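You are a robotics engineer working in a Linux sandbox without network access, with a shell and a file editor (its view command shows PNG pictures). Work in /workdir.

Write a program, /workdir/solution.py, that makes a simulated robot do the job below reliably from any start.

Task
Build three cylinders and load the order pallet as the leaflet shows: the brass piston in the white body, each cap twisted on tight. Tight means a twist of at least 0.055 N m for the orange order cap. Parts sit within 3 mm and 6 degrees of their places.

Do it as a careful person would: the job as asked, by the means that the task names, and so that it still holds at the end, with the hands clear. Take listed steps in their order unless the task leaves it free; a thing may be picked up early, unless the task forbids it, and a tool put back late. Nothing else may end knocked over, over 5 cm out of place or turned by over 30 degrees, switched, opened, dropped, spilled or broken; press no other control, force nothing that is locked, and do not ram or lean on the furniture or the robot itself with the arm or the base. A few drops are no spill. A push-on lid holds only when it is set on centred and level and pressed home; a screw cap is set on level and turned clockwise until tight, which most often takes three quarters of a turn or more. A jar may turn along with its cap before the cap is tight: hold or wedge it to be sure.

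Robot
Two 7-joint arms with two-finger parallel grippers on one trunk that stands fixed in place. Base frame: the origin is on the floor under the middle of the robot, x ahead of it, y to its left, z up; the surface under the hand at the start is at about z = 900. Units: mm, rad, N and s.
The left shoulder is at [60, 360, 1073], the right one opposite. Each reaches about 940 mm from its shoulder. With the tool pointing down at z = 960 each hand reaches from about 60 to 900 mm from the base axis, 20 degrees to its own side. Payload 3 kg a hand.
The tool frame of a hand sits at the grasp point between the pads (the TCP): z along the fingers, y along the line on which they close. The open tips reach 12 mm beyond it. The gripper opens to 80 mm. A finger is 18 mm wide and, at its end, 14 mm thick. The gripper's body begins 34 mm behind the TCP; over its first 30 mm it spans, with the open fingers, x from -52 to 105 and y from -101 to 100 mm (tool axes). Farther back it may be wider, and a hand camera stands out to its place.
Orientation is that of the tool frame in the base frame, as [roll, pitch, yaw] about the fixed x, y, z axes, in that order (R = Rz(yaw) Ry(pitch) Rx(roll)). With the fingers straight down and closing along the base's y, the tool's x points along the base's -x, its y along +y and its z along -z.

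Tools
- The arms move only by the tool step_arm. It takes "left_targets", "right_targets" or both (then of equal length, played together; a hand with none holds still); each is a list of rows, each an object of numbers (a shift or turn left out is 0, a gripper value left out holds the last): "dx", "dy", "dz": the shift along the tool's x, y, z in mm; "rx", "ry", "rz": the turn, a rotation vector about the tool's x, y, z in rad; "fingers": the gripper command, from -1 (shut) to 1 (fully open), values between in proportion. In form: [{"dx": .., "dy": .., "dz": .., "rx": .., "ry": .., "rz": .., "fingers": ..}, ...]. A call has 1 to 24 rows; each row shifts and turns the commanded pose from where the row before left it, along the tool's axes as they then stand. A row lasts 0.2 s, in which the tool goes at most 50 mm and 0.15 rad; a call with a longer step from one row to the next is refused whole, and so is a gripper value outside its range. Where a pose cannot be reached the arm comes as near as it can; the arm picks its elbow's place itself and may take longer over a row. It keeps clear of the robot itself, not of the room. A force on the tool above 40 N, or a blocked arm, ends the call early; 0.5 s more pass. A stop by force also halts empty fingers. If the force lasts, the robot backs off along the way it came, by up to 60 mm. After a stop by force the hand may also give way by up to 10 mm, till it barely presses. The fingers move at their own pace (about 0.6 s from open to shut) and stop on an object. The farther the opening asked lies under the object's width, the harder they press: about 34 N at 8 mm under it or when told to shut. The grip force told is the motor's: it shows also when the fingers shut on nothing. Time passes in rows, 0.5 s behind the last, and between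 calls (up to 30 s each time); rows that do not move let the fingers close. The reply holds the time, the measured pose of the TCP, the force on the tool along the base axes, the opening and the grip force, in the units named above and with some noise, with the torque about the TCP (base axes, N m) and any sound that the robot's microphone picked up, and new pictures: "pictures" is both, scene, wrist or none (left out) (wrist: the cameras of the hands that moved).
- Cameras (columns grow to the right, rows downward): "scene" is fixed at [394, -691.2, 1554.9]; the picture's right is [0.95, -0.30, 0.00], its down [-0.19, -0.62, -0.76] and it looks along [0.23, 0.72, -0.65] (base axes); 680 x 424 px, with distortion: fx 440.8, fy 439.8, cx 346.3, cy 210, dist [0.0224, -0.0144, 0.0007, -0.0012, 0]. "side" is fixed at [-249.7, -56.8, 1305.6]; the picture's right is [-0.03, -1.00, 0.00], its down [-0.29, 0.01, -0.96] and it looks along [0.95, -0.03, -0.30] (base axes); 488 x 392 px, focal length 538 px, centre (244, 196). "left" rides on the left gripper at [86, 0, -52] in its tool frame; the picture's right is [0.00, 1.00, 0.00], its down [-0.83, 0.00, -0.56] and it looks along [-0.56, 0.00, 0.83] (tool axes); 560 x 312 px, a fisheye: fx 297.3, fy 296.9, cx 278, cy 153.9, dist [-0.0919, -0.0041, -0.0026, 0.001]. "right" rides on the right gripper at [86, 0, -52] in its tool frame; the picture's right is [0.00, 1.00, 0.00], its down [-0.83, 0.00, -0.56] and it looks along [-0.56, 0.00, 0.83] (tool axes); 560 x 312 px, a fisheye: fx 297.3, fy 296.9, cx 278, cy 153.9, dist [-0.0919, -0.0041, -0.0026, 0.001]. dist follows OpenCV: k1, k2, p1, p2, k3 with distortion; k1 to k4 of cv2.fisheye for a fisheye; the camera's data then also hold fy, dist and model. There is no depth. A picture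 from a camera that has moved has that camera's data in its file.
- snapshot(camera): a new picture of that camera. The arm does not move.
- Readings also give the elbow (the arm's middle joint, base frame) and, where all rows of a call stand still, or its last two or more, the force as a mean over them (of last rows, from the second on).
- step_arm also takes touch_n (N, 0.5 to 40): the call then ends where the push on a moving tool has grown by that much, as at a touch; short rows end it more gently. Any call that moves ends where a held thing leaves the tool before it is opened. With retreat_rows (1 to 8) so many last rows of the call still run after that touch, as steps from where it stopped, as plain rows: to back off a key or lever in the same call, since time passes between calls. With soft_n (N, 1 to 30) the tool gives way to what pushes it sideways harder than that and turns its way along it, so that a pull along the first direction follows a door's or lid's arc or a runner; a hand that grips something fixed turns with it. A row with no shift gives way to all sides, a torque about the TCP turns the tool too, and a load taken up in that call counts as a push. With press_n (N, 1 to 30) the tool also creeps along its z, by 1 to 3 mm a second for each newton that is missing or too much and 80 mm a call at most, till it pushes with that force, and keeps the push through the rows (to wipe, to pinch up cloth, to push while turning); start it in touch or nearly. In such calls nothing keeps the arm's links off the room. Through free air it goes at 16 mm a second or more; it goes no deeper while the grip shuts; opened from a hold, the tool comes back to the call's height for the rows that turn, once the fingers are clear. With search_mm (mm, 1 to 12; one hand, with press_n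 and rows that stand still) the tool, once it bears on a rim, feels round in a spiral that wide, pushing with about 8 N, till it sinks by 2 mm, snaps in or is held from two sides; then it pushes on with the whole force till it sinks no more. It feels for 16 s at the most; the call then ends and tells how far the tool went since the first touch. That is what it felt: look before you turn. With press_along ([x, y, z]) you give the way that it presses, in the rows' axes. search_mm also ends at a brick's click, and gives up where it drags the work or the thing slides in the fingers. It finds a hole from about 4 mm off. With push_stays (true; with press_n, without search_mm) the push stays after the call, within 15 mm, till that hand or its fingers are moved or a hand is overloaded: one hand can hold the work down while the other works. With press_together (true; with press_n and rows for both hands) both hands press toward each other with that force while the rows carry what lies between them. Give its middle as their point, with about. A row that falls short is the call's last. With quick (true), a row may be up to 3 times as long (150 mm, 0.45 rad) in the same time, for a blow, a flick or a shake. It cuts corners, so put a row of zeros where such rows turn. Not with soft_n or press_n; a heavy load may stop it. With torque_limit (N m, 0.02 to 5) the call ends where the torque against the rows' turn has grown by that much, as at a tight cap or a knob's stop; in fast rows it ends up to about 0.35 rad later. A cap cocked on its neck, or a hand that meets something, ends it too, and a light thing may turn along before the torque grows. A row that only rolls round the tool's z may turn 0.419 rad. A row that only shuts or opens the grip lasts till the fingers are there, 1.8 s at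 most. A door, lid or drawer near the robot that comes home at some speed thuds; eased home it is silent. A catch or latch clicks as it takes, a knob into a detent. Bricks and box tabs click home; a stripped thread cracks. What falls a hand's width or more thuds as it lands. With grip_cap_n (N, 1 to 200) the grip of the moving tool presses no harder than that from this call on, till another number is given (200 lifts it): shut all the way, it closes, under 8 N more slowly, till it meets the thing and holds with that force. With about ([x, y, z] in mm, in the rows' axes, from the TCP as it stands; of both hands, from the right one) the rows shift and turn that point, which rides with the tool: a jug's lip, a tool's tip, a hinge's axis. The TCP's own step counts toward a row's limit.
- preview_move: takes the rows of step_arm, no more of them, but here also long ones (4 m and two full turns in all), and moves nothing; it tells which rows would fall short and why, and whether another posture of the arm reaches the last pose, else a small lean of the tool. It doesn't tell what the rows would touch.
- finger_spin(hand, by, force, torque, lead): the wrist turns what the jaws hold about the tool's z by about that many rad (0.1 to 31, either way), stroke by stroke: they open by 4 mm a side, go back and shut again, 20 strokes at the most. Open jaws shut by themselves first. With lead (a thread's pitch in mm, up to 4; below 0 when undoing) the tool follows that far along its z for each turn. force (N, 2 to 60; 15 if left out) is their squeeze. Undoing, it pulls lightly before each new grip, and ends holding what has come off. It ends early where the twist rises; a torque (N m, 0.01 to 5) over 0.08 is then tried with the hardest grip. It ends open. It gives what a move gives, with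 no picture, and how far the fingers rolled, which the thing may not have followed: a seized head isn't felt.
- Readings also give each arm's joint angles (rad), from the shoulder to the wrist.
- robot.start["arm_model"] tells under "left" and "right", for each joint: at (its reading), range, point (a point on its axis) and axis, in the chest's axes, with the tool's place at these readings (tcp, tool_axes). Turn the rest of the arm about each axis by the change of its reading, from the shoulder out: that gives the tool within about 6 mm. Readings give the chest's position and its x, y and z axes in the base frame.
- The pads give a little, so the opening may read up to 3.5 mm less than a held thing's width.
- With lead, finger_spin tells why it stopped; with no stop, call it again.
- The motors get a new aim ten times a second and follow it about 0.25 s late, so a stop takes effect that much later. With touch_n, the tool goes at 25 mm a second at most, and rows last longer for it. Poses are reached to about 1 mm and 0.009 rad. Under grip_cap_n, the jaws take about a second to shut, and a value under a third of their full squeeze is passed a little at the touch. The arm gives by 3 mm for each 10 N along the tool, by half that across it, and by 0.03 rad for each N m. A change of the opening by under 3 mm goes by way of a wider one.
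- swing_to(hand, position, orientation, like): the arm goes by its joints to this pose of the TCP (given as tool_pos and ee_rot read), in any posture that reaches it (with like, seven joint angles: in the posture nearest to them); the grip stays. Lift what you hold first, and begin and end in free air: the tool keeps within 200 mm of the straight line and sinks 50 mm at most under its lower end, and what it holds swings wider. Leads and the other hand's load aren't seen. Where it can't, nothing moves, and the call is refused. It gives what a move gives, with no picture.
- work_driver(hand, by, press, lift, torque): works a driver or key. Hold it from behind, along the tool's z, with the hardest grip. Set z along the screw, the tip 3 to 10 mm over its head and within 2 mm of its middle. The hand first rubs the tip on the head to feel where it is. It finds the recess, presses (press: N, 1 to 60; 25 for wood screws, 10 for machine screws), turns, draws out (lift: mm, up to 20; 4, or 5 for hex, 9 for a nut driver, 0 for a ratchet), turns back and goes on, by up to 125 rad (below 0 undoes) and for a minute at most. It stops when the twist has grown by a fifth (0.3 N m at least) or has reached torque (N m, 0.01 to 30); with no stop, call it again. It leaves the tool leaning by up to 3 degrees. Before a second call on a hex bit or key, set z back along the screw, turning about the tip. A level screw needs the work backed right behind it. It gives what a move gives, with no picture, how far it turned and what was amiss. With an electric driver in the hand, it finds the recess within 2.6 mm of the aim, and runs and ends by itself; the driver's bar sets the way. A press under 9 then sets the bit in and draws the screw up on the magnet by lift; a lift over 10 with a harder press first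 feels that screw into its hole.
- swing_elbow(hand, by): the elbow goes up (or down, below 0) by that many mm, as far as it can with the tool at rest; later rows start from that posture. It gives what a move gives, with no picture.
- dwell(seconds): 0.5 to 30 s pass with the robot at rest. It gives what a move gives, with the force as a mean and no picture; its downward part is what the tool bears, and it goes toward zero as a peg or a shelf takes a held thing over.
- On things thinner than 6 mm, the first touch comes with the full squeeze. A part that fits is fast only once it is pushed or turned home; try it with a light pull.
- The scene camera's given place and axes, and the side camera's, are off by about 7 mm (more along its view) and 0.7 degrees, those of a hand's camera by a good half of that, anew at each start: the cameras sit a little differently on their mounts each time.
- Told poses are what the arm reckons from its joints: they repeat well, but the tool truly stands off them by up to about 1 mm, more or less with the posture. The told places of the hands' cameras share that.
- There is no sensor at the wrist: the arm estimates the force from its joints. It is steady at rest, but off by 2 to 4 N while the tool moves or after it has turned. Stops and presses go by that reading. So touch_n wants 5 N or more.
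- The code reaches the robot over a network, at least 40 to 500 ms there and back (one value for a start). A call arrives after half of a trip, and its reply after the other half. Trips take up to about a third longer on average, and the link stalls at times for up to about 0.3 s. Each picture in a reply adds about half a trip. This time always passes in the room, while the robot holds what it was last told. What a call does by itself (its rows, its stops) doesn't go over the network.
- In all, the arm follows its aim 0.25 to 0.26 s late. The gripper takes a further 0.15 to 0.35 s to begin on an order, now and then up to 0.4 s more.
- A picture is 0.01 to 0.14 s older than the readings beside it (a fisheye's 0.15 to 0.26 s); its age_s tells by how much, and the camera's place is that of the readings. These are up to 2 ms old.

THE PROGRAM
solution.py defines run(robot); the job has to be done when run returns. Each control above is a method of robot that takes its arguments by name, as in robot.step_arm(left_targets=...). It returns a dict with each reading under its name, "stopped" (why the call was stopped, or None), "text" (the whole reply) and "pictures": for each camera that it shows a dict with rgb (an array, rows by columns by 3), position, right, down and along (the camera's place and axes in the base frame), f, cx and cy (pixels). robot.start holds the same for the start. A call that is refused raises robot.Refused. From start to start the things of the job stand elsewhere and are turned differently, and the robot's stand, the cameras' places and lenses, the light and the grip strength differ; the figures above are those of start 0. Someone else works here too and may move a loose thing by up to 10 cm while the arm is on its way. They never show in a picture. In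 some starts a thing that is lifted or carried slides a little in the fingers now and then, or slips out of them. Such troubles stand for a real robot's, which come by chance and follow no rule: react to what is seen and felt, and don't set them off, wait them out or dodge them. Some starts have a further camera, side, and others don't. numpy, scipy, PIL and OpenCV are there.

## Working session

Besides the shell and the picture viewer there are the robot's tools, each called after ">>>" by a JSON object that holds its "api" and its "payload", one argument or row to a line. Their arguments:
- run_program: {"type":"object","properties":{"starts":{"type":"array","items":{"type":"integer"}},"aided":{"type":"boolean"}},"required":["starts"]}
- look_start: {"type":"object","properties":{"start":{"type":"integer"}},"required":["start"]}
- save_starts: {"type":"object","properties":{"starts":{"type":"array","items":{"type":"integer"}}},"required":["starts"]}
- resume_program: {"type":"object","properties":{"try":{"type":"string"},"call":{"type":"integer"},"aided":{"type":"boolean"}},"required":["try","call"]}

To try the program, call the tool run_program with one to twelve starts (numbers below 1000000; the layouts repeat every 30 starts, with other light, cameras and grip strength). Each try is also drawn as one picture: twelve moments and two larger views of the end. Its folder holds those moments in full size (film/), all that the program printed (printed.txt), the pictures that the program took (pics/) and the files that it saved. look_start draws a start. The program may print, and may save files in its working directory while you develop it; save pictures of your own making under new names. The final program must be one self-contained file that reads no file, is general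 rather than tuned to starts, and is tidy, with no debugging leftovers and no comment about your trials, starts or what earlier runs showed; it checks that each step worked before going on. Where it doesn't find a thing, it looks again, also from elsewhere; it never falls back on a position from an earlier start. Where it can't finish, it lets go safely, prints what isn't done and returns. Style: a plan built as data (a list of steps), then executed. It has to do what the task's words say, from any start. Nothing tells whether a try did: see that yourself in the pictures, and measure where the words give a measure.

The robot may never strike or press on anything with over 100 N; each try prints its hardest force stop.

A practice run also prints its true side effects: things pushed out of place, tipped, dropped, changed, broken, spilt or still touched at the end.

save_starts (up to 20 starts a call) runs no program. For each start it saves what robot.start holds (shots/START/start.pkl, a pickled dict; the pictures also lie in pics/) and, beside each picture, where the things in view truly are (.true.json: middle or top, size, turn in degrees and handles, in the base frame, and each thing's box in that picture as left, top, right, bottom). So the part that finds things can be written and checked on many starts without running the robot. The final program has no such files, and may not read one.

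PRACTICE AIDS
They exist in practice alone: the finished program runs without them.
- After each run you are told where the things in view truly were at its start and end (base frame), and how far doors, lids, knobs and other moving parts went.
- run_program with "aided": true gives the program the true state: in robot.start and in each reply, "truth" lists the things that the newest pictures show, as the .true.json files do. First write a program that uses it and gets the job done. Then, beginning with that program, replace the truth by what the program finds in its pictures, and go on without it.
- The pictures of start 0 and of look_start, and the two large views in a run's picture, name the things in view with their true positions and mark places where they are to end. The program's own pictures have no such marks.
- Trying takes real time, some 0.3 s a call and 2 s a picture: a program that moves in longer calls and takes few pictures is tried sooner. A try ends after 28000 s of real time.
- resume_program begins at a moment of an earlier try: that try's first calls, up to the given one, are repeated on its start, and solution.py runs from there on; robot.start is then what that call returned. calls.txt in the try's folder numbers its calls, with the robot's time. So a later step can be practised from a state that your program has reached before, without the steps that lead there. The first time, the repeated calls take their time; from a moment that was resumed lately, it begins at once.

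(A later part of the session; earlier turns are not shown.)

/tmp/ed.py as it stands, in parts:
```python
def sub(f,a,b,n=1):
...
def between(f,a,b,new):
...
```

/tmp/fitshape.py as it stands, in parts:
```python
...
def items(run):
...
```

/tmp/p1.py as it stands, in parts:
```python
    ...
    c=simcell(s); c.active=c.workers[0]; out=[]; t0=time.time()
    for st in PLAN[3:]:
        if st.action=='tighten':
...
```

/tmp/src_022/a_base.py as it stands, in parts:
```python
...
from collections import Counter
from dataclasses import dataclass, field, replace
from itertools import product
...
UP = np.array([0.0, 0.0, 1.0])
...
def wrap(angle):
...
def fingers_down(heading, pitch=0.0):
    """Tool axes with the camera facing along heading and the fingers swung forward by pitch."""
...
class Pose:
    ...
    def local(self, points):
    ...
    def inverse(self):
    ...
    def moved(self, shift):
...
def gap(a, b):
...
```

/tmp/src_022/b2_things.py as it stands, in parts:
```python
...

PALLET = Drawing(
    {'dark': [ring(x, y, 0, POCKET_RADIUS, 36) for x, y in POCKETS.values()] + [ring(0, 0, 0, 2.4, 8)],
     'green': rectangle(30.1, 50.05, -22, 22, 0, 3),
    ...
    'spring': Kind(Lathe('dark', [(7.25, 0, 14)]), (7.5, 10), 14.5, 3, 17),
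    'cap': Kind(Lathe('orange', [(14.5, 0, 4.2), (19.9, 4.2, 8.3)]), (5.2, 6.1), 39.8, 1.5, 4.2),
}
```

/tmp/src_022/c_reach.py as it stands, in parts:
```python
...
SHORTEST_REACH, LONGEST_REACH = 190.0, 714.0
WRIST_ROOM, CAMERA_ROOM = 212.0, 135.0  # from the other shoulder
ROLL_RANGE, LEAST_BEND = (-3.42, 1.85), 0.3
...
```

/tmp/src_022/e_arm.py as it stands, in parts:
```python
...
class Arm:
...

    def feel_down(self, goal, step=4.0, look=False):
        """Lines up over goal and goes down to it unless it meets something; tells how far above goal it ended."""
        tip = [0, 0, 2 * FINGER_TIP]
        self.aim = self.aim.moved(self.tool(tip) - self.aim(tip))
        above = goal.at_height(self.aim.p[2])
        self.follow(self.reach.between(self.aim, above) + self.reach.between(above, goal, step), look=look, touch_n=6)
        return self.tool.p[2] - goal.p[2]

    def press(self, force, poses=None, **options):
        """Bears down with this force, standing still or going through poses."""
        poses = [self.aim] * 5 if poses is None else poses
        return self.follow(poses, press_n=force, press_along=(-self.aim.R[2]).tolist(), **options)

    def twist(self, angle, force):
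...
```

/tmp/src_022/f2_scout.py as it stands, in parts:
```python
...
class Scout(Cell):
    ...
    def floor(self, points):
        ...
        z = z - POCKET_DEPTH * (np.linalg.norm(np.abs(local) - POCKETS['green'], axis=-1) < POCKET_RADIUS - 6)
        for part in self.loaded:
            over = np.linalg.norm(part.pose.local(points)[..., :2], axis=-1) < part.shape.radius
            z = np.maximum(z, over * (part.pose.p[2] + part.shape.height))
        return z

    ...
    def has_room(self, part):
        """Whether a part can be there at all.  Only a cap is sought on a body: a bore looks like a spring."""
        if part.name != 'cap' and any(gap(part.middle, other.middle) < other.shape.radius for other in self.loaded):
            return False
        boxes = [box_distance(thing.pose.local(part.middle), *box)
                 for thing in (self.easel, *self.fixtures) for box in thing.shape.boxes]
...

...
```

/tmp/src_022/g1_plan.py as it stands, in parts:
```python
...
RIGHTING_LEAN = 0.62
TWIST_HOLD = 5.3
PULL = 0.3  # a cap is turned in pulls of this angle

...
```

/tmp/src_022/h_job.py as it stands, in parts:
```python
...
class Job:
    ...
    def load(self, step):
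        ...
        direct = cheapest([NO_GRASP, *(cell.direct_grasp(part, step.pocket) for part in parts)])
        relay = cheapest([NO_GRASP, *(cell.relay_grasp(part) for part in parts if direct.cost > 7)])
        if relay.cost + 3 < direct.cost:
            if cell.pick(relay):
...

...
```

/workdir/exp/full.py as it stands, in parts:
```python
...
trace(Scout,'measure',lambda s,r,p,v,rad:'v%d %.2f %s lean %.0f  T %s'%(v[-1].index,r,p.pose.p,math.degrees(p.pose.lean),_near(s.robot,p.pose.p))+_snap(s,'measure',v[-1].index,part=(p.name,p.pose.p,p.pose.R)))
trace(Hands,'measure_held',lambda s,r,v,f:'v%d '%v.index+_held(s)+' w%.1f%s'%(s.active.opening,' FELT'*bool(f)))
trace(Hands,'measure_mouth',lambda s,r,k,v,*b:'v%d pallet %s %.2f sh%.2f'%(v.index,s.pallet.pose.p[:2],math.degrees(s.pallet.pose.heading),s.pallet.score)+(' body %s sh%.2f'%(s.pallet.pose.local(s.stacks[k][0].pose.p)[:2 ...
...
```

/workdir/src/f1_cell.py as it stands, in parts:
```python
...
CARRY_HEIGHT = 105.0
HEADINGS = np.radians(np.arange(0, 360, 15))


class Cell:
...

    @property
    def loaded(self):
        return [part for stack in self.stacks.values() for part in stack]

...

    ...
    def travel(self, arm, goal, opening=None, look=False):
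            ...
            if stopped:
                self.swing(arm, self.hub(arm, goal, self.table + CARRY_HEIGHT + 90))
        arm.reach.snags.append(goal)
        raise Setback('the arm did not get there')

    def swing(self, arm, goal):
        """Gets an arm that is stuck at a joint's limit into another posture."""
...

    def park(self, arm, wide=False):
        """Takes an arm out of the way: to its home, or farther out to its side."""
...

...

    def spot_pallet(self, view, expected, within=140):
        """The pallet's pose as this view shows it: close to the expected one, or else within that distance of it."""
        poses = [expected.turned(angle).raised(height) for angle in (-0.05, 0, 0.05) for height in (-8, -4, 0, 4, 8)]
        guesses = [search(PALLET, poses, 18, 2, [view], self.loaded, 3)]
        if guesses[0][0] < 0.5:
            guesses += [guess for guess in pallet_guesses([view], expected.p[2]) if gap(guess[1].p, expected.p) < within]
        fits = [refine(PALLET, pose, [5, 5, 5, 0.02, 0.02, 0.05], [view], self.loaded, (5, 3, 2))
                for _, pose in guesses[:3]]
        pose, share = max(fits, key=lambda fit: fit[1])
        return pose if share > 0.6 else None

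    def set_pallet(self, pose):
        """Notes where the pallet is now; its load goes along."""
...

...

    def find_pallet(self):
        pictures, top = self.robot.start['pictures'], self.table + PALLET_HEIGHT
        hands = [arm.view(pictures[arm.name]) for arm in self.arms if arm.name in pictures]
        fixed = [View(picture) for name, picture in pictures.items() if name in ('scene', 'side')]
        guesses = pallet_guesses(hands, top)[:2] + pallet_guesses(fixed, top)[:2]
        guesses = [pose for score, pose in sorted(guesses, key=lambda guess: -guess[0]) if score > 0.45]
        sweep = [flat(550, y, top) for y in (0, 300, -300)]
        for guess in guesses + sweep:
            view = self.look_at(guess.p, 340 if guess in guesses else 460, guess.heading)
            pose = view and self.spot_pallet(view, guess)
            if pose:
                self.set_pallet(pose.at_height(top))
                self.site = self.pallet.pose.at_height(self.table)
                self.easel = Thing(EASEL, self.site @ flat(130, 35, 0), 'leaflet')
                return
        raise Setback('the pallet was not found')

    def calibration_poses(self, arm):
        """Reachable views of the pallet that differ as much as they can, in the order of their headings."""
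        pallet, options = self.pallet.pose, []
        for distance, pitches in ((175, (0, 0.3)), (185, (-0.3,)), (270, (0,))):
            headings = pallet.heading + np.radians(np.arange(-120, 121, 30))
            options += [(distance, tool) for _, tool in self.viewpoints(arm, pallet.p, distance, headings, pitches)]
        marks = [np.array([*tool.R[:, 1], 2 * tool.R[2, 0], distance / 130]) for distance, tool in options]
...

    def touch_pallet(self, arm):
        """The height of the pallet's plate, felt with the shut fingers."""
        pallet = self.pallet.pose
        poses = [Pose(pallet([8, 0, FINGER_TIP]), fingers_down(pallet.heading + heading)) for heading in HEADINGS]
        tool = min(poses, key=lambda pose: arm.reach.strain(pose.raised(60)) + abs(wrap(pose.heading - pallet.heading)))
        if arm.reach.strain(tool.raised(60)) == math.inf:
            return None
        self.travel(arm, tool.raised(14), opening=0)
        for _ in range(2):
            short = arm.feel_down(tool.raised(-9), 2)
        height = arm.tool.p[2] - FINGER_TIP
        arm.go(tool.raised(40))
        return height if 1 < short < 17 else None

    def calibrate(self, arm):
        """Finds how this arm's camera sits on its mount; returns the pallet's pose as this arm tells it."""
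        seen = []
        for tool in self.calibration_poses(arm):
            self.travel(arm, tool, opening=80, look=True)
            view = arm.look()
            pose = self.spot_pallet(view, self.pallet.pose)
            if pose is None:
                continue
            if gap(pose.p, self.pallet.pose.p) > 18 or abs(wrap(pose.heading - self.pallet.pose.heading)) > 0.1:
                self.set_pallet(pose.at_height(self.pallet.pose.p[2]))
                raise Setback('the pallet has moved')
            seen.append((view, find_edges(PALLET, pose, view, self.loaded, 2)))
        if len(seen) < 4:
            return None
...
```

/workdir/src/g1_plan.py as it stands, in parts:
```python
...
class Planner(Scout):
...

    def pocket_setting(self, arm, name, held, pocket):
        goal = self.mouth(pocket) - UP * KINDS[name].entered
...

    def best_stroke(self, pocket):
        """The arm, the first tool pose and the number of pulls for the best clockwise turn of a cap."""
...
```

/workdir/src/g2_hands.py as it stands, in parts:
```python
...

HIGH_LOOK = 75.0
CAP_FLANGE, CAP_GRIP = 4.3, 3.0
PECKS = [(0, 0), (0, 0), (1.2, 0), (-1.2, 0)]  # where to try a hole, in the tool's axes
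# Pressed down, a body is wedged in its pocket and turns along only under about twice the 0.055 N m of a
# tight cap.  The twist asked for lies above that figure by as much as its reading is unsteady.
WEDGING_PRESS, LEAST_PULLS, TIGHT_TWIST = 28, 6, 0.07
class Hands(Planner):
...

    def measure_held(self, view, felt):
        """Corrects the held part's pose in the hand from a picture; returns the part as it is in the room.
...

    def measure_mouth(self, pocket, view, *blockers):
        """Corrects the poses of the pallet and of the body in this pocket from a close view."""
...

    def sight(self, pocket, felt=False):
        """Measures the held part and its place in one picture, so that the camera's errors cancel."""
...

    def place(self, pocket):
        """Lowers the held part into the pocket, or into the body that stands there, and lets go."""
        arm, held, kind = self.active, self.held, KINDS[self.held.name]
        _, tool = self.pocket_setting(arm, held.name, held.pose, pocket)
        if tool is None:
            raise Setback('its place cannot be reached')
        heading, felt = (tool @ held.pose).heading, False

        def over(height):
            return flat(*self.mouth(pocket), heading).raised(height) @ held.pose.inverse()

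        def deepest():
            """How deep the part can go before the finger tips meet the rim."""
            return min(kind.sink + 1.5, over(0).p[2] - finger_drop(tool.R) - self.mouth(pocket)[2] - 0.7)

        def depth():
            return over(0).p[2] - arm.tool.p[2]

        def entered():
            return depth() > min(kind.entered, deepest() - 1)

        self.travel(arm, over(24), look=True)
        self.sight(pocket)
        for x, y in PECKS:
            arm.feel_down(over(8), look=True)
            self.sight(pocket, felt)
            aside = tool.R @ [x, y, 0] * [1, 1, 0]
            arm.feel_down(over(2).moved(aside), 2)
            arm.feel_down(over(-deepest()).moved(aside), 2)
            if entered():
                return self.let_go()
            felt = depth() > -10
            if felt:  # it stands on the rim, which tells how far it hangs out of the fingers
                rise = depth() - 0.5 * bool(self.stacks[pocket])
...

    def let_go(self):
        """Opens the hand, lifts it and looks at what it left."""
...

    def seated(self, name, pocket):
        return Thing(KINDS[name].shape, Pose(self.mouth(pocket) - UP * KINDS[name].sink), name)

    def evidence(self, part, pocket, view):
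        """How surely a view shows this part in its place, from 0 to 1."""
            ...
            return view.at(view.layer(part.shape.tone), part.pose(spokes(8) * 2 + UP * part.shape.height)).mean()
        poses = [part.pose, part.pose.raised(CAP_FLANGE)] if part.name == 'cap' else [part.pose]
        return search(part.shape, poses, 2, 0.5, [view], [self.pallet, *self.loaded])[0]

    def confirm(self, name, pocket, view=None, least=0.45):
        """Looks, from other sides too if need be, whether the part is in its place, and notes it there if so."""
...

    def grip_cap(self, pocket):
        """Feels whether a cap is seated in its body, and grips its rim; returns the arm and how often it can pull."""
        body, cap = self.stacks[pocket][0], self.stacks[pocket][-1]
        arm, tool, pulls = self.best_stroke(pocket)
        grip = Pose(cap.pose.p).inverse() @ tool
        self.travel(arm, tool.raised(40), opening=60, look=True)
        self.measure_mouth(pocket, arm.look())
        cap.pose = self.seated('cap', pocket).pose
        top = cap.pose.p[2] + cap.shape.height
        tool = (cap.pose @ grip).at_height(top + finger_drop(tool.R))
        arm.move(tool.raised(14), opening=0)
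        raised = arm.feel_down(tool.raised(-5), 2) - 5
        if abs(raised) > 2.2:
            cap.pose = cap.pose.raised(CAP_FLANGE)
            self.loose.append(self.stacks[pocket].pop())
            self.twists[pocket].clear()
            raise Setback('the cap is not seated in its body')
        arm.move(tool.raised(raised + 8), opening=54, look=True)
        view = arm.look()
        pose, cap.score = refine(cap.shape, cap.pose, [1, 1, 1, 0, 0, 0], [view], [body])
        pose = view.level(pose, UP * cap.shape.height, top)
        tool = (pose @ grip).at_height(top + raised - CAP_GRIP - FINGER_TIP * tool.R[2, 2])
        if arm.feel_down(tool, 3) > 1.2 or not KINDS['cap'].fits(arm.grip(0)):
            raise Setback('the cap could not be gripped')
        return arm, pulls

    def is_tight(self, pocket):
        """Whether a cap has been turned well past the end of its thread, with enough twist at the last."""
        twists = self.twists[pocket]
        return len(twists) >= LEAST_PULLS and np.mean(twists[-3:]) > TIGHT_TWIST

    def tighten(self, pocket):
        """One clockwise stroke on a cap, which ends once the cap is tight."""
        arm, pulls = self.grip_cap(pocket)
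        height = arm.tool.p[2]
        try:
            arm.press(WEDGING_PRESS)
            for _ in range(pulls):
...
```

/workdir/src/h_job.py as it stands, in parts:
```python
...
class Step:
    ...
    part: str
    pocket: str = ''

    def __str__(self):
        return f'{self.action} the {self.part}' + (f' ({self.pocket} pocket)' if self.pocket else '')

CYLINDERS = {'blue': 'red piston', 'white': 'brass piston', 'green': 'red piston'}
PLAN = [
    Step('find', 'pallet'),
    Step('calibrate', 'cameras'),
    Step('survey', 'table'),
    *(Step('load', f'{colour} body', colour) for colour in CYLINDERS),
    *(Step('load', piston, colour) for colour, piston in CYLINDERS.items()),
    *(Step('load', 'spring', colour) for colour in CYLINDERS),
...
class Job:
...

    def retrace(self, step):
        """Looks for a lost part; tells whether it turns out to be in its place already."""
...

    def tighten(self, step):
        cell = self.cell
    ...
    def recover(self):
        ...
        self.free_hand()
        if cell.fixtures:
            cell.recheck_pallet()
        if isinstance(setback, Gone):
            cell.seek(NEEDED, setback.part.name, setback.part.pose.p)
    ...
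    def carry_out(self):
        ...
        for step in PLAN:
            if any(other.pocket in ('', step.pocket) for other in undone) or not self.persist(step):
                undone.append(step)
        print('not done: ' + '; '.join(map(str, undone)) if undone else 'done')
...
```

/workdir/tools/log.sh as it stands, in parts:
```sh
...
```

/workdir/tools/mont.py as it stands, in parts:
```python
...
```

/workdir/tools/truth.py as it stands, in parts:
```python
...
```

```bash
cd /workdir; cat > /tmp/e1.py <<'EOF'
exec(open('/workdir/tools/ed.py').read())
# --- arm
between('e_arm.py','    def feel_down(','    def press(','''    def feel_down(self, goal, step=4.0, look=False):
        """Lines up over goal and goes down to it unless it meets something; tells how far above goal it ended."""
        above = goal.at_height(self.aim.p[2])
        self.follow(self.reach.between(self.aim, above) + self.reach.between(above, goal, step), look=look, touch_n=6)
        return self.tool.p[2] - goal.p[2]

    def touch(self, tool, depth):
        """How far above tool the hand meets something.  It feels twice: a moving arm may feel what is not there."""
        for step in (1.6, 1.0):
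            height = self.feel_down(tool.raised(-depth), step) - depth
        return height

''')
# --- cell
sub('f1_cell.py',"HEADINGS = np.radians(np.arange(0, 360, 15))\n","HEADINGS = np.radians(np.arange(0, 360, 15))\nHOME_JOINTS = [0, -0.5, 0, 2.2, 0, 1.5, 0]\n")
sub('f1_cell.py',"                self.swing(arm, self.hub(arm, goal, self.table + CARRY_HEIGHT + 90))\n","                self.untangle(arm)\n")
between('f1_cell.py','    def swing(','    def park(','''    def untangle(self, arm):
        """Gets an arm that is stuck at a joint's limit back to its home, in its usual posture."""
        arm.go(arm.tool.at_height(max(arm.tool.p[2], arm.home.p[2])))
        arm.go(arm.home)
        try:
            arm.reply = self.robot.swing_to(hand=arm.name, position=(arm.home.p + arm.shift).tolist(), like=HOME_JOINTS,
                                            orientation=Rotation.from_matrix(arm.home.R).as_euler('xyz').tolist())
        except self.robot.Refused as refusal:
            raise Setback(str(refusal))
        arm.aim, arm.doubt = arm.tool, 2.0

''')
between('f1_cell.py','    def spot_pallet(','    def set_pallet(','''    def spot_pallet(self, view, expected, within=140):
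        """The pallet's pose as this view shows it: close to the expected one, or else within that distance of it."""
        poses = [expected.turned(angle).raised(height) for angle in (-0.05, 0, 0.05) for height in (-8, -4, 0, 4, 8)]
        guesses = [search(PALLET, poses, 18, 2, [view], self.loaded, 3)]
        if guesses[0][0] < 0.5:
            guesses += [far for far in pallet_guesses([view], expected.p[2]) if gap(far[1].p, expected.p) < within]
        fits = [refine(PALLET, pose, [5, 5, 5, 0.02, 0.02, 0.05], [view], self.loaded, (5, 3, 2))
                for _, pose in guesses[:3]]
        pose, share = max(fits, key=lambda fit: fit[1])
        return pose if share > 0.6 else None

''')
between('f1_cell.py','    def find_pallet(','    def calibration_poses(','''    def find_pallet(self):
        """Finds the pallet in two pictures that agree: a single one may show the pallet printed on the leaflet."""
        pictures, top = self.robot.start['pictures'], self.table + PALLET_HEIGHT
        hands = [arm.view(pictures[arm.name]) for arm in self.arms if arm.name in pictures]
        fixed = [View(picture) for name, picture in pictures.items() if name in ('scene', 'side')]
        guesses = pallet_guesses(hands, top)[:2] + pallet_guesses(fixed, top)[:2]
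        guesses = [pose for score, pose in sorted(guesses, key=lambda guess: -guess[0]) if score > 0.45]
        sweep = [flat(550, y, top) for y in (0, 300, -300)]
        for guess in guesses + sweep:
            for distance in (460, 370) if guess in sweep else (370, 400):
                view = self.look_at(guess.p, distance, guess.heading)
                pose = view and self.spot_pallet(view, guess, 500)
                if pose is None:
                    break
                if guess not in sweep and pose.near(guess, 40, 0.2):
                    self.set_pallet(pose.at_height(top))
                    self.site = self.pallet.pose.at_height(self.table)
                    self.easel = Thing(EASEL, self.site @ flat(130, 35, 0), 'leaflet')
                    return
                guess = flat(*pose.p[:2], top, pose.heading)
        raise Setback('the pallet was not found')

''')
between('f1_cell.py','    def touch_pallet(','        if len(seen) < 4','''    def touch_pallet(self, arm):
        """The height of the pallet's plate, felt with the shut fingers."""
        pallet = self.pallet.pose
        headings = pallet.heading + np.array(sorted(wrap(HEADINGS), key=abs))
        poses = [Pose(pallet([8, 0, FINGER_TIP]), fingers_down(heading)) for heading in headings]
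        tool = min(poses, key=lambda pose: arm.reach.strain(pose.raised(60)))
        if arm.reach.strain(tool.raised(60)) == math.inf:
            return None
        self.travel(arm, tool.raised(14), opening=0)
        height = arm.touch(tool, 9)
        arm.go(tool.raised(40))
        return pallet.p[2] + height if abs(height) < 8 else None

    def calibrate(self, arm):
        """Finds how this arm's camera sits on its mount; returns the pallet's pose as this arm tells it."""
        seen, last = [], self.pallet.pose
        for tool in self.calibration_poses(arm):
            self.travel(arm, tool, opening=80, look=True)
            view = arm.look()
            pose = self.spot_pallet(view, last)
            if pose is None:
                continue
            if not pose.near(last, 30, 0.1):
                raise Setback('the pallet has moved')
            seen.append((view, find_edges(PALLET, pose, view, self.loaded, 2)))
            last = flat(*pose.p, pose.heading)
''')
sub('a_base.py','''    @property
    def axis(self):''','''    def near(self, other, distance, angle):
        """Whether two poses differ by less than this, seen from above."""
        return gap(self.p, other.p) < distance and abs(wrap(self.heading - other.heading)) < angle

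    @property
    def axis(self):''')
# --- scout
sub('f2_scout.py','''        for part in self.loaded:
            over = np.linalg.norm(part.pose.local(points)[..., :2], axis=-1) < part.shape.radius
            z = np.maximum(z, over * (part.pose.p[2] + part.shape.height))
''','''        for part in self.loaded:
            over = np.linalg.norm(part.pose.local(points)[..., :2], axis=-1) < part.shape.radius
            z = np.maximum(z, over * (part.shape.radius > 15) * (part.pose.p[2] + part.shape.height))
''')
between('f2_scout.py','''        """Whether a part can be there at all.''','        boxes = [box','''        """Whether a part can be there at all.  On a body only its own cap is sought: a bore looks like a spring."""
        for stack in filter(None, self.stacks.values()):
            own = part.name == 'cap' and not part.fallen and stack[-1].name != 'cap'
            if gap(part.middle, stack[0].middle) < stack[0].shape.radius and not own:
                return False
''')
# --- hands
between('g2_hands.py','HIGH_LOOK = ','# Pressed down','''HIGH_LOOK = 75.0
CAP_FLANGE = 4.3
GAUGE_SPOTS = [(0, 0), (0, 12), (0, -12), (14, 0), (-14, 0)]  # on the pallet's plate
PECKS = [(0, 0), (0, 0), (0.9, 0), (-0.9, 0)]  # where to try a hole, in the tool's axes
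''')
between('g2_hands.py','    def measure_held(','    def measure_mouth(','''    def gauge(self, R):
        """Corrects the held part's pose in the hand, with the tool's axes at R; returns how far aside it was.

        One picture tells a direction well and a distance badly.  So the part is touched down on the pallet's
        plate first, which tells how far it hangs out of the fingers.
        """
        arm, held, plate = self.active, self.held, self.pallet.pose
        tools = [Pose(plate([x, y, 0]) - R @ held.pose.p, R) for x, y in GAUGE_SPOTS]
        _, tool = self.best_setting(arm, held.name, tools, self.cloud(self.pallet))
        if tool is None:
            return 0
        self.travel(arm, tool.raised(14))
        self.expect_held()
        if abs(arm.touch(tool, 6)) > 5.5:
            raise Setback(f'the {held.name} has slid in the fingers')
        view = arm.look()
        known = (view.tool @ held.pose).at_height(plate.p[2])
        _, pose = search(held.shape, [known], 5, 1, [view], self.loaded, 2.5)
        pose, held.score = refine(held.shape, pose, [2, 2, 0, 0, 0, 0], [view], self.loaded)
        if held.score <= FAINT:
            raise Setback(f'the {held.name} sits badly in the fingers')
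        held.pose = view.tool.inverse() @ pose
        if held.score > 0.75:  # the part is truly midway between the fingers, so it is the camera that sits aside
            aside = 0.25 * held.pose.p[1]
            arm.mount[0] -= aside
            held.pose = held.pose.moved([0, -aside, 0])
        return gap(pose.p, known.p)

''')
sub('g2_hands.py','''    def gauge(''','''    def expect_held(self):
        if not self.holds():
            raise Setback(f'the {self.held.name} has slipped out')

    def gauge(''')
between('g2_hands.py','    def sight(','    def let_go(','''    def place(self, pocket):
        """Lowers the held part into the pocket, or into the body that stands there, and lets go."""
        arm, held, kind = self.active, self.held, KINDS[self.held.name]
        _, tool = self.pocket_setting(arm, held.name, held.pose, pocket)
        if tool is None:
            raise Setback('its place cannot be reached')

        def over(height):
            return Pose(self.mouth(pocket) + UP * height - tool.R @ held.pose.p, tool.R)

        def entered():
            self.expect_held()
            return arm.tool.p[2] < over(-kind.entered).p[2]

        for tried, (x, y) in enumerate(PECKS):
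            if self.gauge(tool.R) > 1.8 and tried:
                raise Setback(f'the {held.name} has turned in the fingers')
            self.travel(arm, over(9), look=True)
            self.expect_held()
            self.measure_mouth(pocket, arm.look(), Thing(held.shape, arm.tool @ held.pose))
            tips = (tool.R @ ([0, 0, FINGER_TIP] - held.pose.p))[2]
            aside = tool.R @ [x, y, 0] * [1, 1, 0]
            arm.feel_down(over(2).moved(aside), 2)
            arm.feel_down(over(-min(kind.sink + 1.5, tips - 0.7)).moved(aside), 1)
            if entered():
                return self.let_go()
        arm.press(8, [], search_mm=3)
        if not entered():
            raise Setback(f'the {held.name} does not go in')
        arm.press(1)
        return self.let_go()

''')
between('g2_hands.py',"        poses = [part.pose, part.pose.raised(CAP_FLANGE)]",'    def confirm(','''        if part.name == 'cap':  # whether it is seated is felt later
            return search(part.shape, [part.pose, part.pose.raised(CAP_FLANGE)], 6, 1, [view], self.loaded)[0]
        return search(part.shape, [part.pose], 2, 0.5, [view], [self.pallet, *self.loaded])[0]

''')
between('g2_hands.py','    def grip_cap(','    def tighten(','''    def grip_cap(self, pocket):
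        """Feels whether a cap is seated in its body, and grips its rim; returns the arm and how often it can pull."""
        body, cap = self.stacks[pocket][0], self.stacks[pocket][-1]
        arm, tool, pulls = self.best_stroke(pocket)
        grip = Pose(cap.pose.p).inverse() @ tool
        self.travel(arm, tool.raised(40), opening=60, look=True)
        self.measure_mouth(pocket, arm.look())
        cap.pose = self.seated('cap', pocket).pose
        tool = (cap.pose @ grip).at_height(cap.pose.p[2] + cap.shape.height + finger_drop(tool.R))
        arm.move(tool.raised(14), opening=0)
        raised = arm.touch(tool, 5)
        if raised < -2.2:
            self.uncap(pocket)
            raise Setback('there is no cap on the body')
        arm.move(tool.raised(raised + 8), opening=54, look=True)
        view, felt = arm.look(), cap.pose.raised(raised)
        _, pose = search(cap.shape, [felt], 6 if raised > 2.2 else 1, 1, [view], [body], 2.5)
        pose, cap.score = refine(cap.shape, pose, [1, 1, 0, 0, 0, 0], [view], [body])
        tool = (pose @ grip).at_height(self.mouth(pocket)[2] + min(raised, 1) + 1.1 - FINGER_TIP * tool.R[2, 2])
        if arm.feel_down(tool, 3) > 1.2 or not KINDS['cap'].fits(arm.grip(0)):
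            raise Setback('the cap could not be gripped')
        if raised > 2.2:
            self.held = replace(self.uncap(pocket), pose=arm.tool.inverse() @ pose)
            raise Setback('the cap is not seated in its body')
        return arm, pulls

    def uncap(self, pocket):
        """Strikes a cap off the record of a body."""
        self.twists[pocket].clear()
        return self.stacks[pocket].pop()

    def is_tight(self, pocket):
        """Whether a cap has been turned well past the end of its thread, with enough twist at the last."""
        twists = self.twists[pocket]
        return len(twists) >= LEAST_PULLS and np.mean(twists[-4:]) > TIGHT_TWIST

''')
sub('b2_things.py',"(5.2, 6.1), 39.8, 1.5, 4.2)","(5.2, 6.1), 39.8, 2.1, 4.2)")
# --- planner: staging
sub('g1_plan.py','''    def best_stroke(''','''    def rescue_grasp(self):
        """The grasp on a part beside the pallet that could hardly be gripped once the bodies are loaded, or None."""
        crowded = copy(self)
        crowded.fixtures = self.fixtures + [self.seated(f'{colour} body', colour) for colour in CYLINDERS]
        for part in self.loose:
            if 'body' not in part.name and gap(part.middle, self.pallet.pose.p) < 190:
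                later = crowded.relay_grasp(part).cost
                if later > 4 and (now := self.relay_grasp(part)).cost + 4 < later:
                    return now
        return None

    def best_stroke(''')
between('g2_hands.py','    def seated(','    def evidence(','')
sub('g1_plan.py','''    def pocket_setting(''','''    def seated(self, name, pocket):
        return Thing(KINDS[name].shape, Pose(self.mouth(pocket) - UP * KINDS[name].sink), name)

    def pocket_setting(''')
sub('a_base.py','from dataclasses','from copy import copy\nfrom dataclasses')
sub('h_job.py',"CYLINDERS = {'blue': 'red piston', 'white': 'brass piston', 'green': 'red piston'}\n","")
sub('b2_things.py',"\nPALLET = Drawing(","CYLINDERS = {'blue': 'red piston', 'white': 'brass piston', 'green': 'red piston'}\n\nPALLET = Drawing(")
sub('h_job.py',"    pocket: str = ''\n","    pocket: str = ''\n    optional: bool = False\n")
sub('h_job.py',"    Step('survey', 'table'),\n","    Step('survey', 'table'),\n    Step('clear', 'room beside the pallet', optional=True),\n")
sub('h_job.py',"    def retrace(",'''    def clear(self, step):
        grasp = self.cell.rescue_grasp()
        if grasp is not None and self.cell.pick(grasp):
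            self.cell.put_down()
        return grasp is None

    def retrace(''')
sub('h_job.py','''            if any(other.pocket in ('', step.pocket) for other in undone) or not self.persist(step):
''','''            blocked = any(other.pocket in ('', step.pocket) for other in undone)
            if (blocked or not self.persist(step)) and not step.optional:
''')
sub('h_job.py','''        if cell.fixtures:
            cell.recheck_pallet()
''','''        if cell.workers:
            cell.recheck_pallet()
        elif cell.pallet is not None:
            cell.find_pallet()
''')
EOF
python3 /tmp/e1.py; python3 --version; python3 - <<'EOF'
s=open('/workdir/exp/full.py').read()
a=s.index("trace(Hands,'measure_held'"); b=s.index('\n',a)
s=s[:a]+"trace(Hands,'gauge',lambda s,r,R:'v%d aside %.1f '%(len(VIEWS)-1,r)+_held(s)+' w%.1f'%s.active.opening+_snap(s,'gauge',len(VIEWS)-1))"+s[b:]
open('/workdir/exp/full.py','w').write(s)
EOF
tools/build.sh full
cat > tools/p2.py <<'EOF'
exec(open('/workdir/tools/lib.py').read())
for s in map(int,sys.argv[1:]):
    c=simcell(s); c.active=c.workers[0]; t0=time.time(); g=c.rescue_grasp()
    print(s,'%.0fs'%(time.time()-t0), g and (g.part.name,c.site.local(g.part.pose.p).round(),round(g.cost,1),g.arm.name,round(-(g.part.pose@g.grip).R[2,0],2)),flush=True)
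EOF
(python3 tools/p2.py $(seq 0 14) > /tmp/p2a.txt 2>&1 & python3 tools/p2.py $(seq 15 29) > /tmp/p2b.txt 2>&1; wait); cat /tmp/p2a.txt /tmp/p2b.txt
```

```text
Python 3.13.15
2040 solution.py
0 16s None
1 1s None
2 20s None
3 21s None
4 7s None
5 7s None
6 39s None
7 8s None
8 29s None
9 15s None
10 17s None
11 21s None
12 33s None
13 6s None
14 25s None
15 15s None
16 16s None
17 7s None
18 28s None
19 34s None
20 12s None
21 36s None
22 17s None
23 8s None
24 12s None
25 15s None
26 26s None
27 11s None
28 22s None
29 34s None
```

```bash
cd /workdir; cat > /tmp/t.py <<'EOF'
exec(open('/workdir/tools/lib.py').read())
def show(c):
    crowded=copy(c); crowded.fixtures=c.fixtures+[c.seated(f'{k} body',k) for k in CYLINDERS]
    for p in c.loose:
        if 'body' not in p.name and gap(p.middle,c.pallet.pose.p)<190:
            out=[]
            for cc in (c,crowded):
                t0=time.time(); g=cc.relay_grasp(p); t1=time.time(); d=cc.direct_grasp(p,'carrier')
                out.append('relay %.1f %s (%.1fs) direct %.1f (%.1fs)'%(g.cost,g.arm and (g.arm.name,round(-(p.pose@g.grip).R[2,0],2),g.opening),t1-t0,d.cost,time.time()-t1))
            print(p.name,c.site.local(p.pose.p).round(),out)
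c=simcell(2); c.active=c.workers[0]; show(c)
EOF
python3 /tmp/t.py; tools/log.sh 022_start2 | grep -n "setback\|pick>" | cut -c1-150 | head -50
```

```text
spring [-95. -83.   0.] ["relay 1.0 ('left', np.float64(-0.3), 28.5) (3.0s) direct 4.7 (1.8s)", "relay 4.2 ('right', np.float64(0.1), 34.5) (2.5s) direct inf (1.9s)"]
red piston [-93.   0.   0.] ["relay 0.3 ('left', np.float64(-0.3), 21.4) (0.2s) direct 1.8 (0.3s)", "relay 0.6 ('left', np.float64(-0.3), 21.4) (1.2s) direct 2.0 (0.4s)"]
spring [ -96. -149.    0.] ["relay 0.4 ('left', np.float64(-0.39), 28.5) (1.2s) direct 4.5 (1.8s)", "relay 0.4 ('left', np.float64(-0.39), 28.5) (1.9s) direct 4.5 (1.6s)"]
cap [ -36. -140.    4.] ["relay 3.4 ('left', np.float64(-0.3), 45.8) (6.0s) direct 7.0 (3.2s)", "relay 4.2 ('left', np.float64(-0.3), 45.8) (6.0s) direct 9.0 (3.1s)"]
2:setback, calibrate the cameras: no camera could be calibrated
7:#35 t89 pick> left blue body at [ 42.82 174.29   3.9 ] cost 0.3 h0 p-0.00 open 54
22:#46 t123 pick> left white body at [-32.47 293.6    0.  ] cost 0.4 h0 p-0.00 open 54
47:#63 t152 pick> left green body at [118.1  301.47   0.  ] cost 0.0 h-19 p-0.00 open 54
51:setback, load the green body (green pocket): the green body is not where it was seen
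55:#70 t166 pick> left green body at [147.7  342.08   0.  ] cost 0.0 h-9 p-0.00 open 54
70:#81 t184 pick> left red piston at [ 121.22 -234.79    0.  ] cost 0.1 h20 p-0.00 open 21
90:#95 t207 pick> left brass piston at [  78.73 -279.89    3.9 ] cost 0.0 h0 p-0.00 open 21
105:#106 t225 pick> left red piston at [-92.4   -1.09   0.  ] cost 1.7 h-9 p-0.30 open 21
120:#117 t243 pick> left spring at [ 116.52 -165.7     0.  ] cost 1.1 h0 p0.10 open 28
135:#128 t266 pick> left spring at [ -94.38 -150.29    0.  ] cost 2.0 h10 p-0.39 open 28
150:#139 t290 pick> right spring at [-93.98 -83.7    0.  ] cost 4.1 h170 p0.10 open 34
152:setback, load the spring (green pocket): out of reach
153:#146 t313 pick> right spring at [-93.98 -83.7    0.  ] cost 6.2 h30 p-0.10 open 34
155:setback, load the spring (green pocket): it found no way there; nothing moved
156:#153 t333 pick> right spring at [-93.98 -83.7    0.  ] cost 6.4 h-19 p-0.10 open 34
158:setback, load the spring (green pocket): it found no way there; nothing moved
159:#160 t352 pick> right spring at [-93.98 -83.7    0.  ] cost 7.1 h170 p0.10 open 34
161:setback, load the spring (green pocket): out of reach
162:#167 t377 pick> right spring at [-93.98 -83.7    0.  ] cost 9.2 h30 p-0.10 open 34
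164:setback, load the spring (green pocket): it found no way there; nothing moved
165:#174 t398 pick> right spring at [-93.98 -83.7    0.  ] cost 9.4 h-19 p-0.10 open 34
167:setback, load the spring (green pocket): it found no way there; nothing moved
168:#181 t418 pick> right spring at [-93.98 -83.7    0.  ] cost 10.1 h170 p0.10 open 34
170:setback, load the spring (green pocket): out of reach
171:#188 t442 pick> right spring at [-93.98 -83.7    0.  ] cost 9.3 h90 p0.48 open 34
173:setback, load the spring (green pocket): the arm did not get there
174:#199 t467 pick> right spring at [-93.98 -83.7    0.  ] cost 12.2 h30 p-0.10 open 34
176:setback, load the spring (green pocket): it found no way there; nothing moved
177:#206 t487 pick> right spring at [-93.98 -83.7    0.  ] cost 12.2 h-19 p-0.10 open 34
179:setback, load the spring (green pocket): it found no way there; nothing moved
180:#213 t506 pick> right spring at [-93.98 -83.7    0.  ] cost 13.1 h170 p0.10 open 34
182:setback, load the spring (green pocket): out of reach
183:#221 t529 pick> right spring at [-93.98 -83.7    0.  ] cost 15.2 h30 p-0.10 open 34
185:setback, load the spring (green pocket): it found no way there; nothing moved
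186:#228 t548 pick> left cap at [  -9.98 -203.7     3.9 ] cost 0.1 h-9 p-0.00 open 54
213:#261 t604 pick> left cap at [ 180.7  -251.49    0.  ] cost 1.1 h-59 p-0.20 open 54
232:setback, tighten the cap (white pocket): the cap is not seated in its body
233:#278 t640 pick> left cap at [ 33.52 -57.67  56.6 ] cost 0.8 h0 p-0.00 open 54
238:setback, tighten the cap (white pocket): the cap is not where it was seen
242:#289 t664 pick> left cap at [-33.  -58.   71.9] cost 14.7 h-83 p0.48 open 54
246:setback, tighten the cap (white pocket): the cap is not where it was seen
250:#296 t687 pick> left cap at [ 33.4  -57.99  66.3 ] cost 14.3 h-43 p0.48 open 54
255:setback, tighten the cap (white pocket): the cap is not where it was seen
259:#307 t712 pick> left cap at [ 40.9 -55.5  66.3] cost 14.2 h-93 p0.48 open 54
264:setback, tighten the cap (white pocket): the cap is not where it was seen
268:#318 t740 pick> left cap at [ 42.4 -59.5  66.3] cost 14.3 h-153 p0.48 open 54
273:setback, tighten the cap (white pocket): the cap is not where it was seen
277:#330 t773 pick> left cap at [ 36.8  -59.01  66.3 ] cost 14.4 h-103 p0.48 open 54
282:setback, tighten the cap (white pocket): the cap is not where it was seen
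```

```bash
cd /workdir; cat > /tmp/t.py <<'EOF'
exec(open('/workdir/tools/lib.py').read())
D=loadrun('022_start2')
print(Pose(*D['site']).p)
for i in range(140,156):
    n,k,r=D['log'][i-1]
    h='left' if 'left_targets' in k else 'right'
    if n=='swing_to': print(i,n,k)
    if h+'_tool_pos' not in r: print(i,n); continue
    T=Pose(np.array(r[h+'_tool_pos']),Rotation.from_euler('xyz',r[h+'_ee_rot']).as_matrix())
    rc=Reach([60,-360 if h=='right' else 360,1073]); e,w,b,bend,roll=rc.posture(T); o=rc.shoulder*[1,-1,1]
    print(i,n,h,len(k.get(h+'_targets',[])),T.p,'h%.0f p%.2f'%(math.degrees(T.heading),-T.R[2,0]),r[h+'_joint angles'],'wr %.0f be %.0f cam %.0f'%(math.dist(w,o),math.dist(b,o),math.dist(T(CAMERA_PLACE),o)),'L',r['left_tool_pos'],r['left_elbow'],[l[:150] for l in r['text'].split('\n') if 'reach' in l or 'stopped' in l])
EOF
python3 /tmp/t.py
```

```text
[358.15 466.39 900.9 ]
140 step_arm left 8 [ 309.7  640.1 1223.6] h-0 p0.00 [-1.335, -0.625, 0.356, 2.231, 0.211, 1.508, -1.059] wr 1019 be 1092 cam 1034 L [309.7, 640.1, 1223.6] [59.9, 235.1, 1375.1] []
141 step_arm right 24 [264.5 383.  997. ] h170 p0.10 [1.094, 0.881, 0.342, 0.956, -0.166, 1.347, -1.613] wr 246 be 261 cam 296 L [309.7, 639.9, 1223.1] [59.0, 233.9, 1374.1] []
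142 step_arm right 3 [265.5 382.4 970.7] h170 p0.10 [0.707, 1.333, 1.449, 0.948, -1.21, 1.587, -1.318] wr 233 be 250 cam 301 L [309.6, 639.9, 1223.1] [59.0, 233.9, 1374.1] ['right hand out of reach, approached as far as the arm can: row 2 (row 2: the arm would meet the other arm; short by 27.0 mm and 0.0 rad)']
143 step_arm right 1 [265.5 382.4 970.7] h170 p0.10 [0.707, 1.333, 1.449, 0.948, -1.21, 1.587, -1.318] wr 233 be 250 cam 301 L [309.6, 639.9, 1223.1] [59.0, 233.9, 1374.1] []
144 step_arm right 1 [ 265.6  382.4 1005.3] h170 p0.10 [0.74, 1.288, 1.45, 0.885, -1.176, 1.635, -1.337] wr 252 be 266 cam 296 L [309.9, 639.8, 1223.1] [59.0, 233.9, 1374.1] []
145 step_arm right 22 [ 400.2 -399.5 1224.5] h0 p0.00 [-1.677, 1.34, 2.424, 2.206, -0.803, 2.04, 0.824] wr 868 be 906 cam 827 L [309.8, 639.9, 1223.0] [59.0, 233.9, 1374.1] []
146 step_arm left 6 [ 311.6  465.3 1138.7] h0 p-0.15 [-1.134, -1.018, 0.552, 2.574, 0.346, 1.611, -0.845] wr 866 be 912 cam 853 L [311.6, 465.3, 1138.7] [1.0, 131.9, 1299.0] []
147 step_arm left 5 [ 311.1  639.3 1222.1] h-0 p-0.00 [-1.342, -0.627, 0.368, 2.232, 0.211, 1.506, -1.059] wr 1018 be 1090 cam 1033 L [311.1, 639.3, 1222.1] [61.0, 234.0, 1374.2] []
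148 step_arm right 22 [ 278.4  310.1 1023.7] h27 p-0.08 [0.539, 0.887, 1.101, 1.312, -0.702, 1.433, 1.122] wr 289 be 284 cam 170 L [310.6, 638.9, 1222.6] [60.9, 233.2, 1373.9] ['right hand out of reach, approached as far as the arm can: row 19 (row 19: the arm would meet the other arm; short by 36.0 mm and 0.017 rad)']
149 step_arm right 2 [ 278.5  310.5 1097. ] h27 p-0.08 [0.586, 0.85, 1.136, 1.157, -0.675, 1.59, 1.093] wr 336 be 331 cam 189 L [310.6, 638.9, 1222.9] [60.9, 233.2, 1373.9] []
150 step_arm right 1 [ 278.7  310.5 1096.9] h27 p-0.08 [0.586, 0.85, 1.136, 1.155, -0.675, 1.59, 1.093] wr 336 be 331 cam 189 L [310.7, 639.0, 1222.8] [60.9, 233.2, 1373.9] []
151 step_arm right 1 [ 278.7  310.5 1096.9] h27 p-0.08 [0.586, 0.85, 1.136, 1.155, -0.675, 1.59, 1.093] wr 336 be 331 cam 189 L [310.7, 639.0, 1222.8] [60.9, 233.2, 1373.9] []
152 step_arm right 18 [ 401.2 -400.4 1222.2] h0 p-0.00 [-1.676, 1.34, 2.417, 2.208, -0.806, 2.042, 0.822] wr 868 be 906 cam 827 L [310.9, 638.8, 1222.8] [60.9, 233.2, 1373.9] []
153 step_arm left 6 [ 311.7  466.2 1140. ] h-0 p-0.15 [-1.14, -1.007, 0.548, 2.566, 0.346, 1.618, -0.859] wr 869 be 915 cam 856 L [311.7, 466.2, 1140.0] [3.1, 134.0, 1302.1] []
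154 step_arm left 5 [ 309.8  640.8 1223.2] h0 p0.00 [-1.342, -0.625, 0.363, 2.231, 0.209, 1.506, -1.056] wr 1019 be 1091 cam 1034 L [309.8, 640.8, 1223.2] [60.9, 234.0, 1374.1] []
155 step_arm right 22 [ 288.9  255.4 1041.4] h-17 p-0.08 [0.335, 0.63, 1.084, 1.63, -0.494, 1.23, 1.801] wr 333 be 320 cam 174 L [309.5, 639.9, 1223.3] [59.9, 233.0, 1373.9] ['right hand out of reach, approached as far as the arm can: row 17 (row 17: the arm would meet the other arm; short by 12.0 mm and 0.0 rad)']
```

```bash
cd /workdir; cat > /tmp/e2.py <<'EOF'
exec(open('/workdir/tools/ed.py').read())
sub('c_reach.py','WRIST_ROOM, CAMERA_ROOM = 212.0, 135.0','WRIST_ROOM, CAMERA_ROOM = 250.0, 195.0')
between('g1_plan.py','    def rescue_grasp(','    def best_stroke(','''    def rescue_grasp(self):
        """The grasp on a part beside the pallet that could hardly be gripped once the bodies are loaded, or None."""
        later = copy(self)
        later.stacks = {pocket: [self.seated(f'{pocket} body', pocket)] for pocket in CYLINDERS}
        for part in self.loose:
            if 'body' not in part.name and gap(part.middle, self.pallet.pose.p) < 170:
                cost = later.direct_grasp(part, 'white').cost
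                if cost > AWKWARD and (grasp := self.relay_grasp(part)).cost + RELAY_COST < cost:
                    return grasp
        return None

''')
sub('g1_plan.py','TWIST_HOLD = 5.3\n','AWKWARD, RELAY_COST = 7, 3  # a part whose grasp costs more than the first may go by way of a tray, for the second\nTWIST_HOLD = 5.3\n')
sub('h_job.py','direct.cost > 7','direct.cost > AWKWARD')
sub('h_job.py','relay.cost + 3 <','relay.cost + RELAY_COST <')
sub('h_job.py','''            self.cell.put_down()
        return grasp is None''','''            self.cell.put_down('white')
        return grasp is None''')
EOF
python3 /tmp/e2.py; tools/build.sh full
(python3 tools/p2.py $(seq 0 14) > /tmp/p2a.txt 2>&1 & python3 tools/p2.py $(seq 15 29) > /tmp/p2b.txt 2>&1; wait); cat /tmp/p2a.txt /tmp/p2b.txt
sed -i 's/for st in PLAN\[3:\]/for st in PLAN[4:]/' tools/p1.py
(python3 tools/p1.py 2 3 8 10 16 > /tmp/p2a.txt 2>&1 & python3 tools/p1.py 17 20 21 23 27 > /tmp/p2b.txt 2>&1; wait); cat /tmp/p2a.txt /tmp/p2b.txt
```

```text
2041 solution.py
0 4s None
1 0s None
2 2s ('spring', array([-95., -83.,   0.]), 1.0, 'left', np.float64(-0.3))
3 4s None
4 1s None
5 1s None
6 13s None
7 1s None
8 6s None
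9 8s None
10 6s None
11 8s None
12 18s None
13 1s None
14 8s None
15 9s None
16 5s None
17 2s None
18 8s None
19 17s None
20 2s None
21 11s None
22 5s None
23 0s None
24 2s None
25 7s None
26 9s None
27 5s None
28 10s None
29 12s None
2 24s ['spring [array([-95., -83.])] direct inf RELAY 13.5 l p-0.8', 'cap [array([ -36., -140.])] direct 9.8 RELAY 4.2 l p-0.8']
3 21s ['cap 3.2 p-0.0', 'cap 3.4 p0.1', 'cap 3.9 p-0.0']
8 27s ['spring 3.9 p-0.0']
10 24s ['cap 3.9 p-0.0']
16 23s ['spring [array([ 106., -130.])] direct inf RELAY inf NONE', 'cap 3.9 p-0.0', 'cap 3.9 p-0.0']
17 17s ['cap 3.9 p-0.0']
20 25s ['green body [array([176., 257.])] direct 22.5 RELAY 4.7 l p-0.8', 'cap 3.8 p-0.0']
21 34s ['white body 3.1 p0.1', 'cap 3.9 p-0.0']
23 11s ['spring 6.1 p0.4']
27 27s ['spring 3.6 p-0.0', 'cap 3.9 p-0.0']
```

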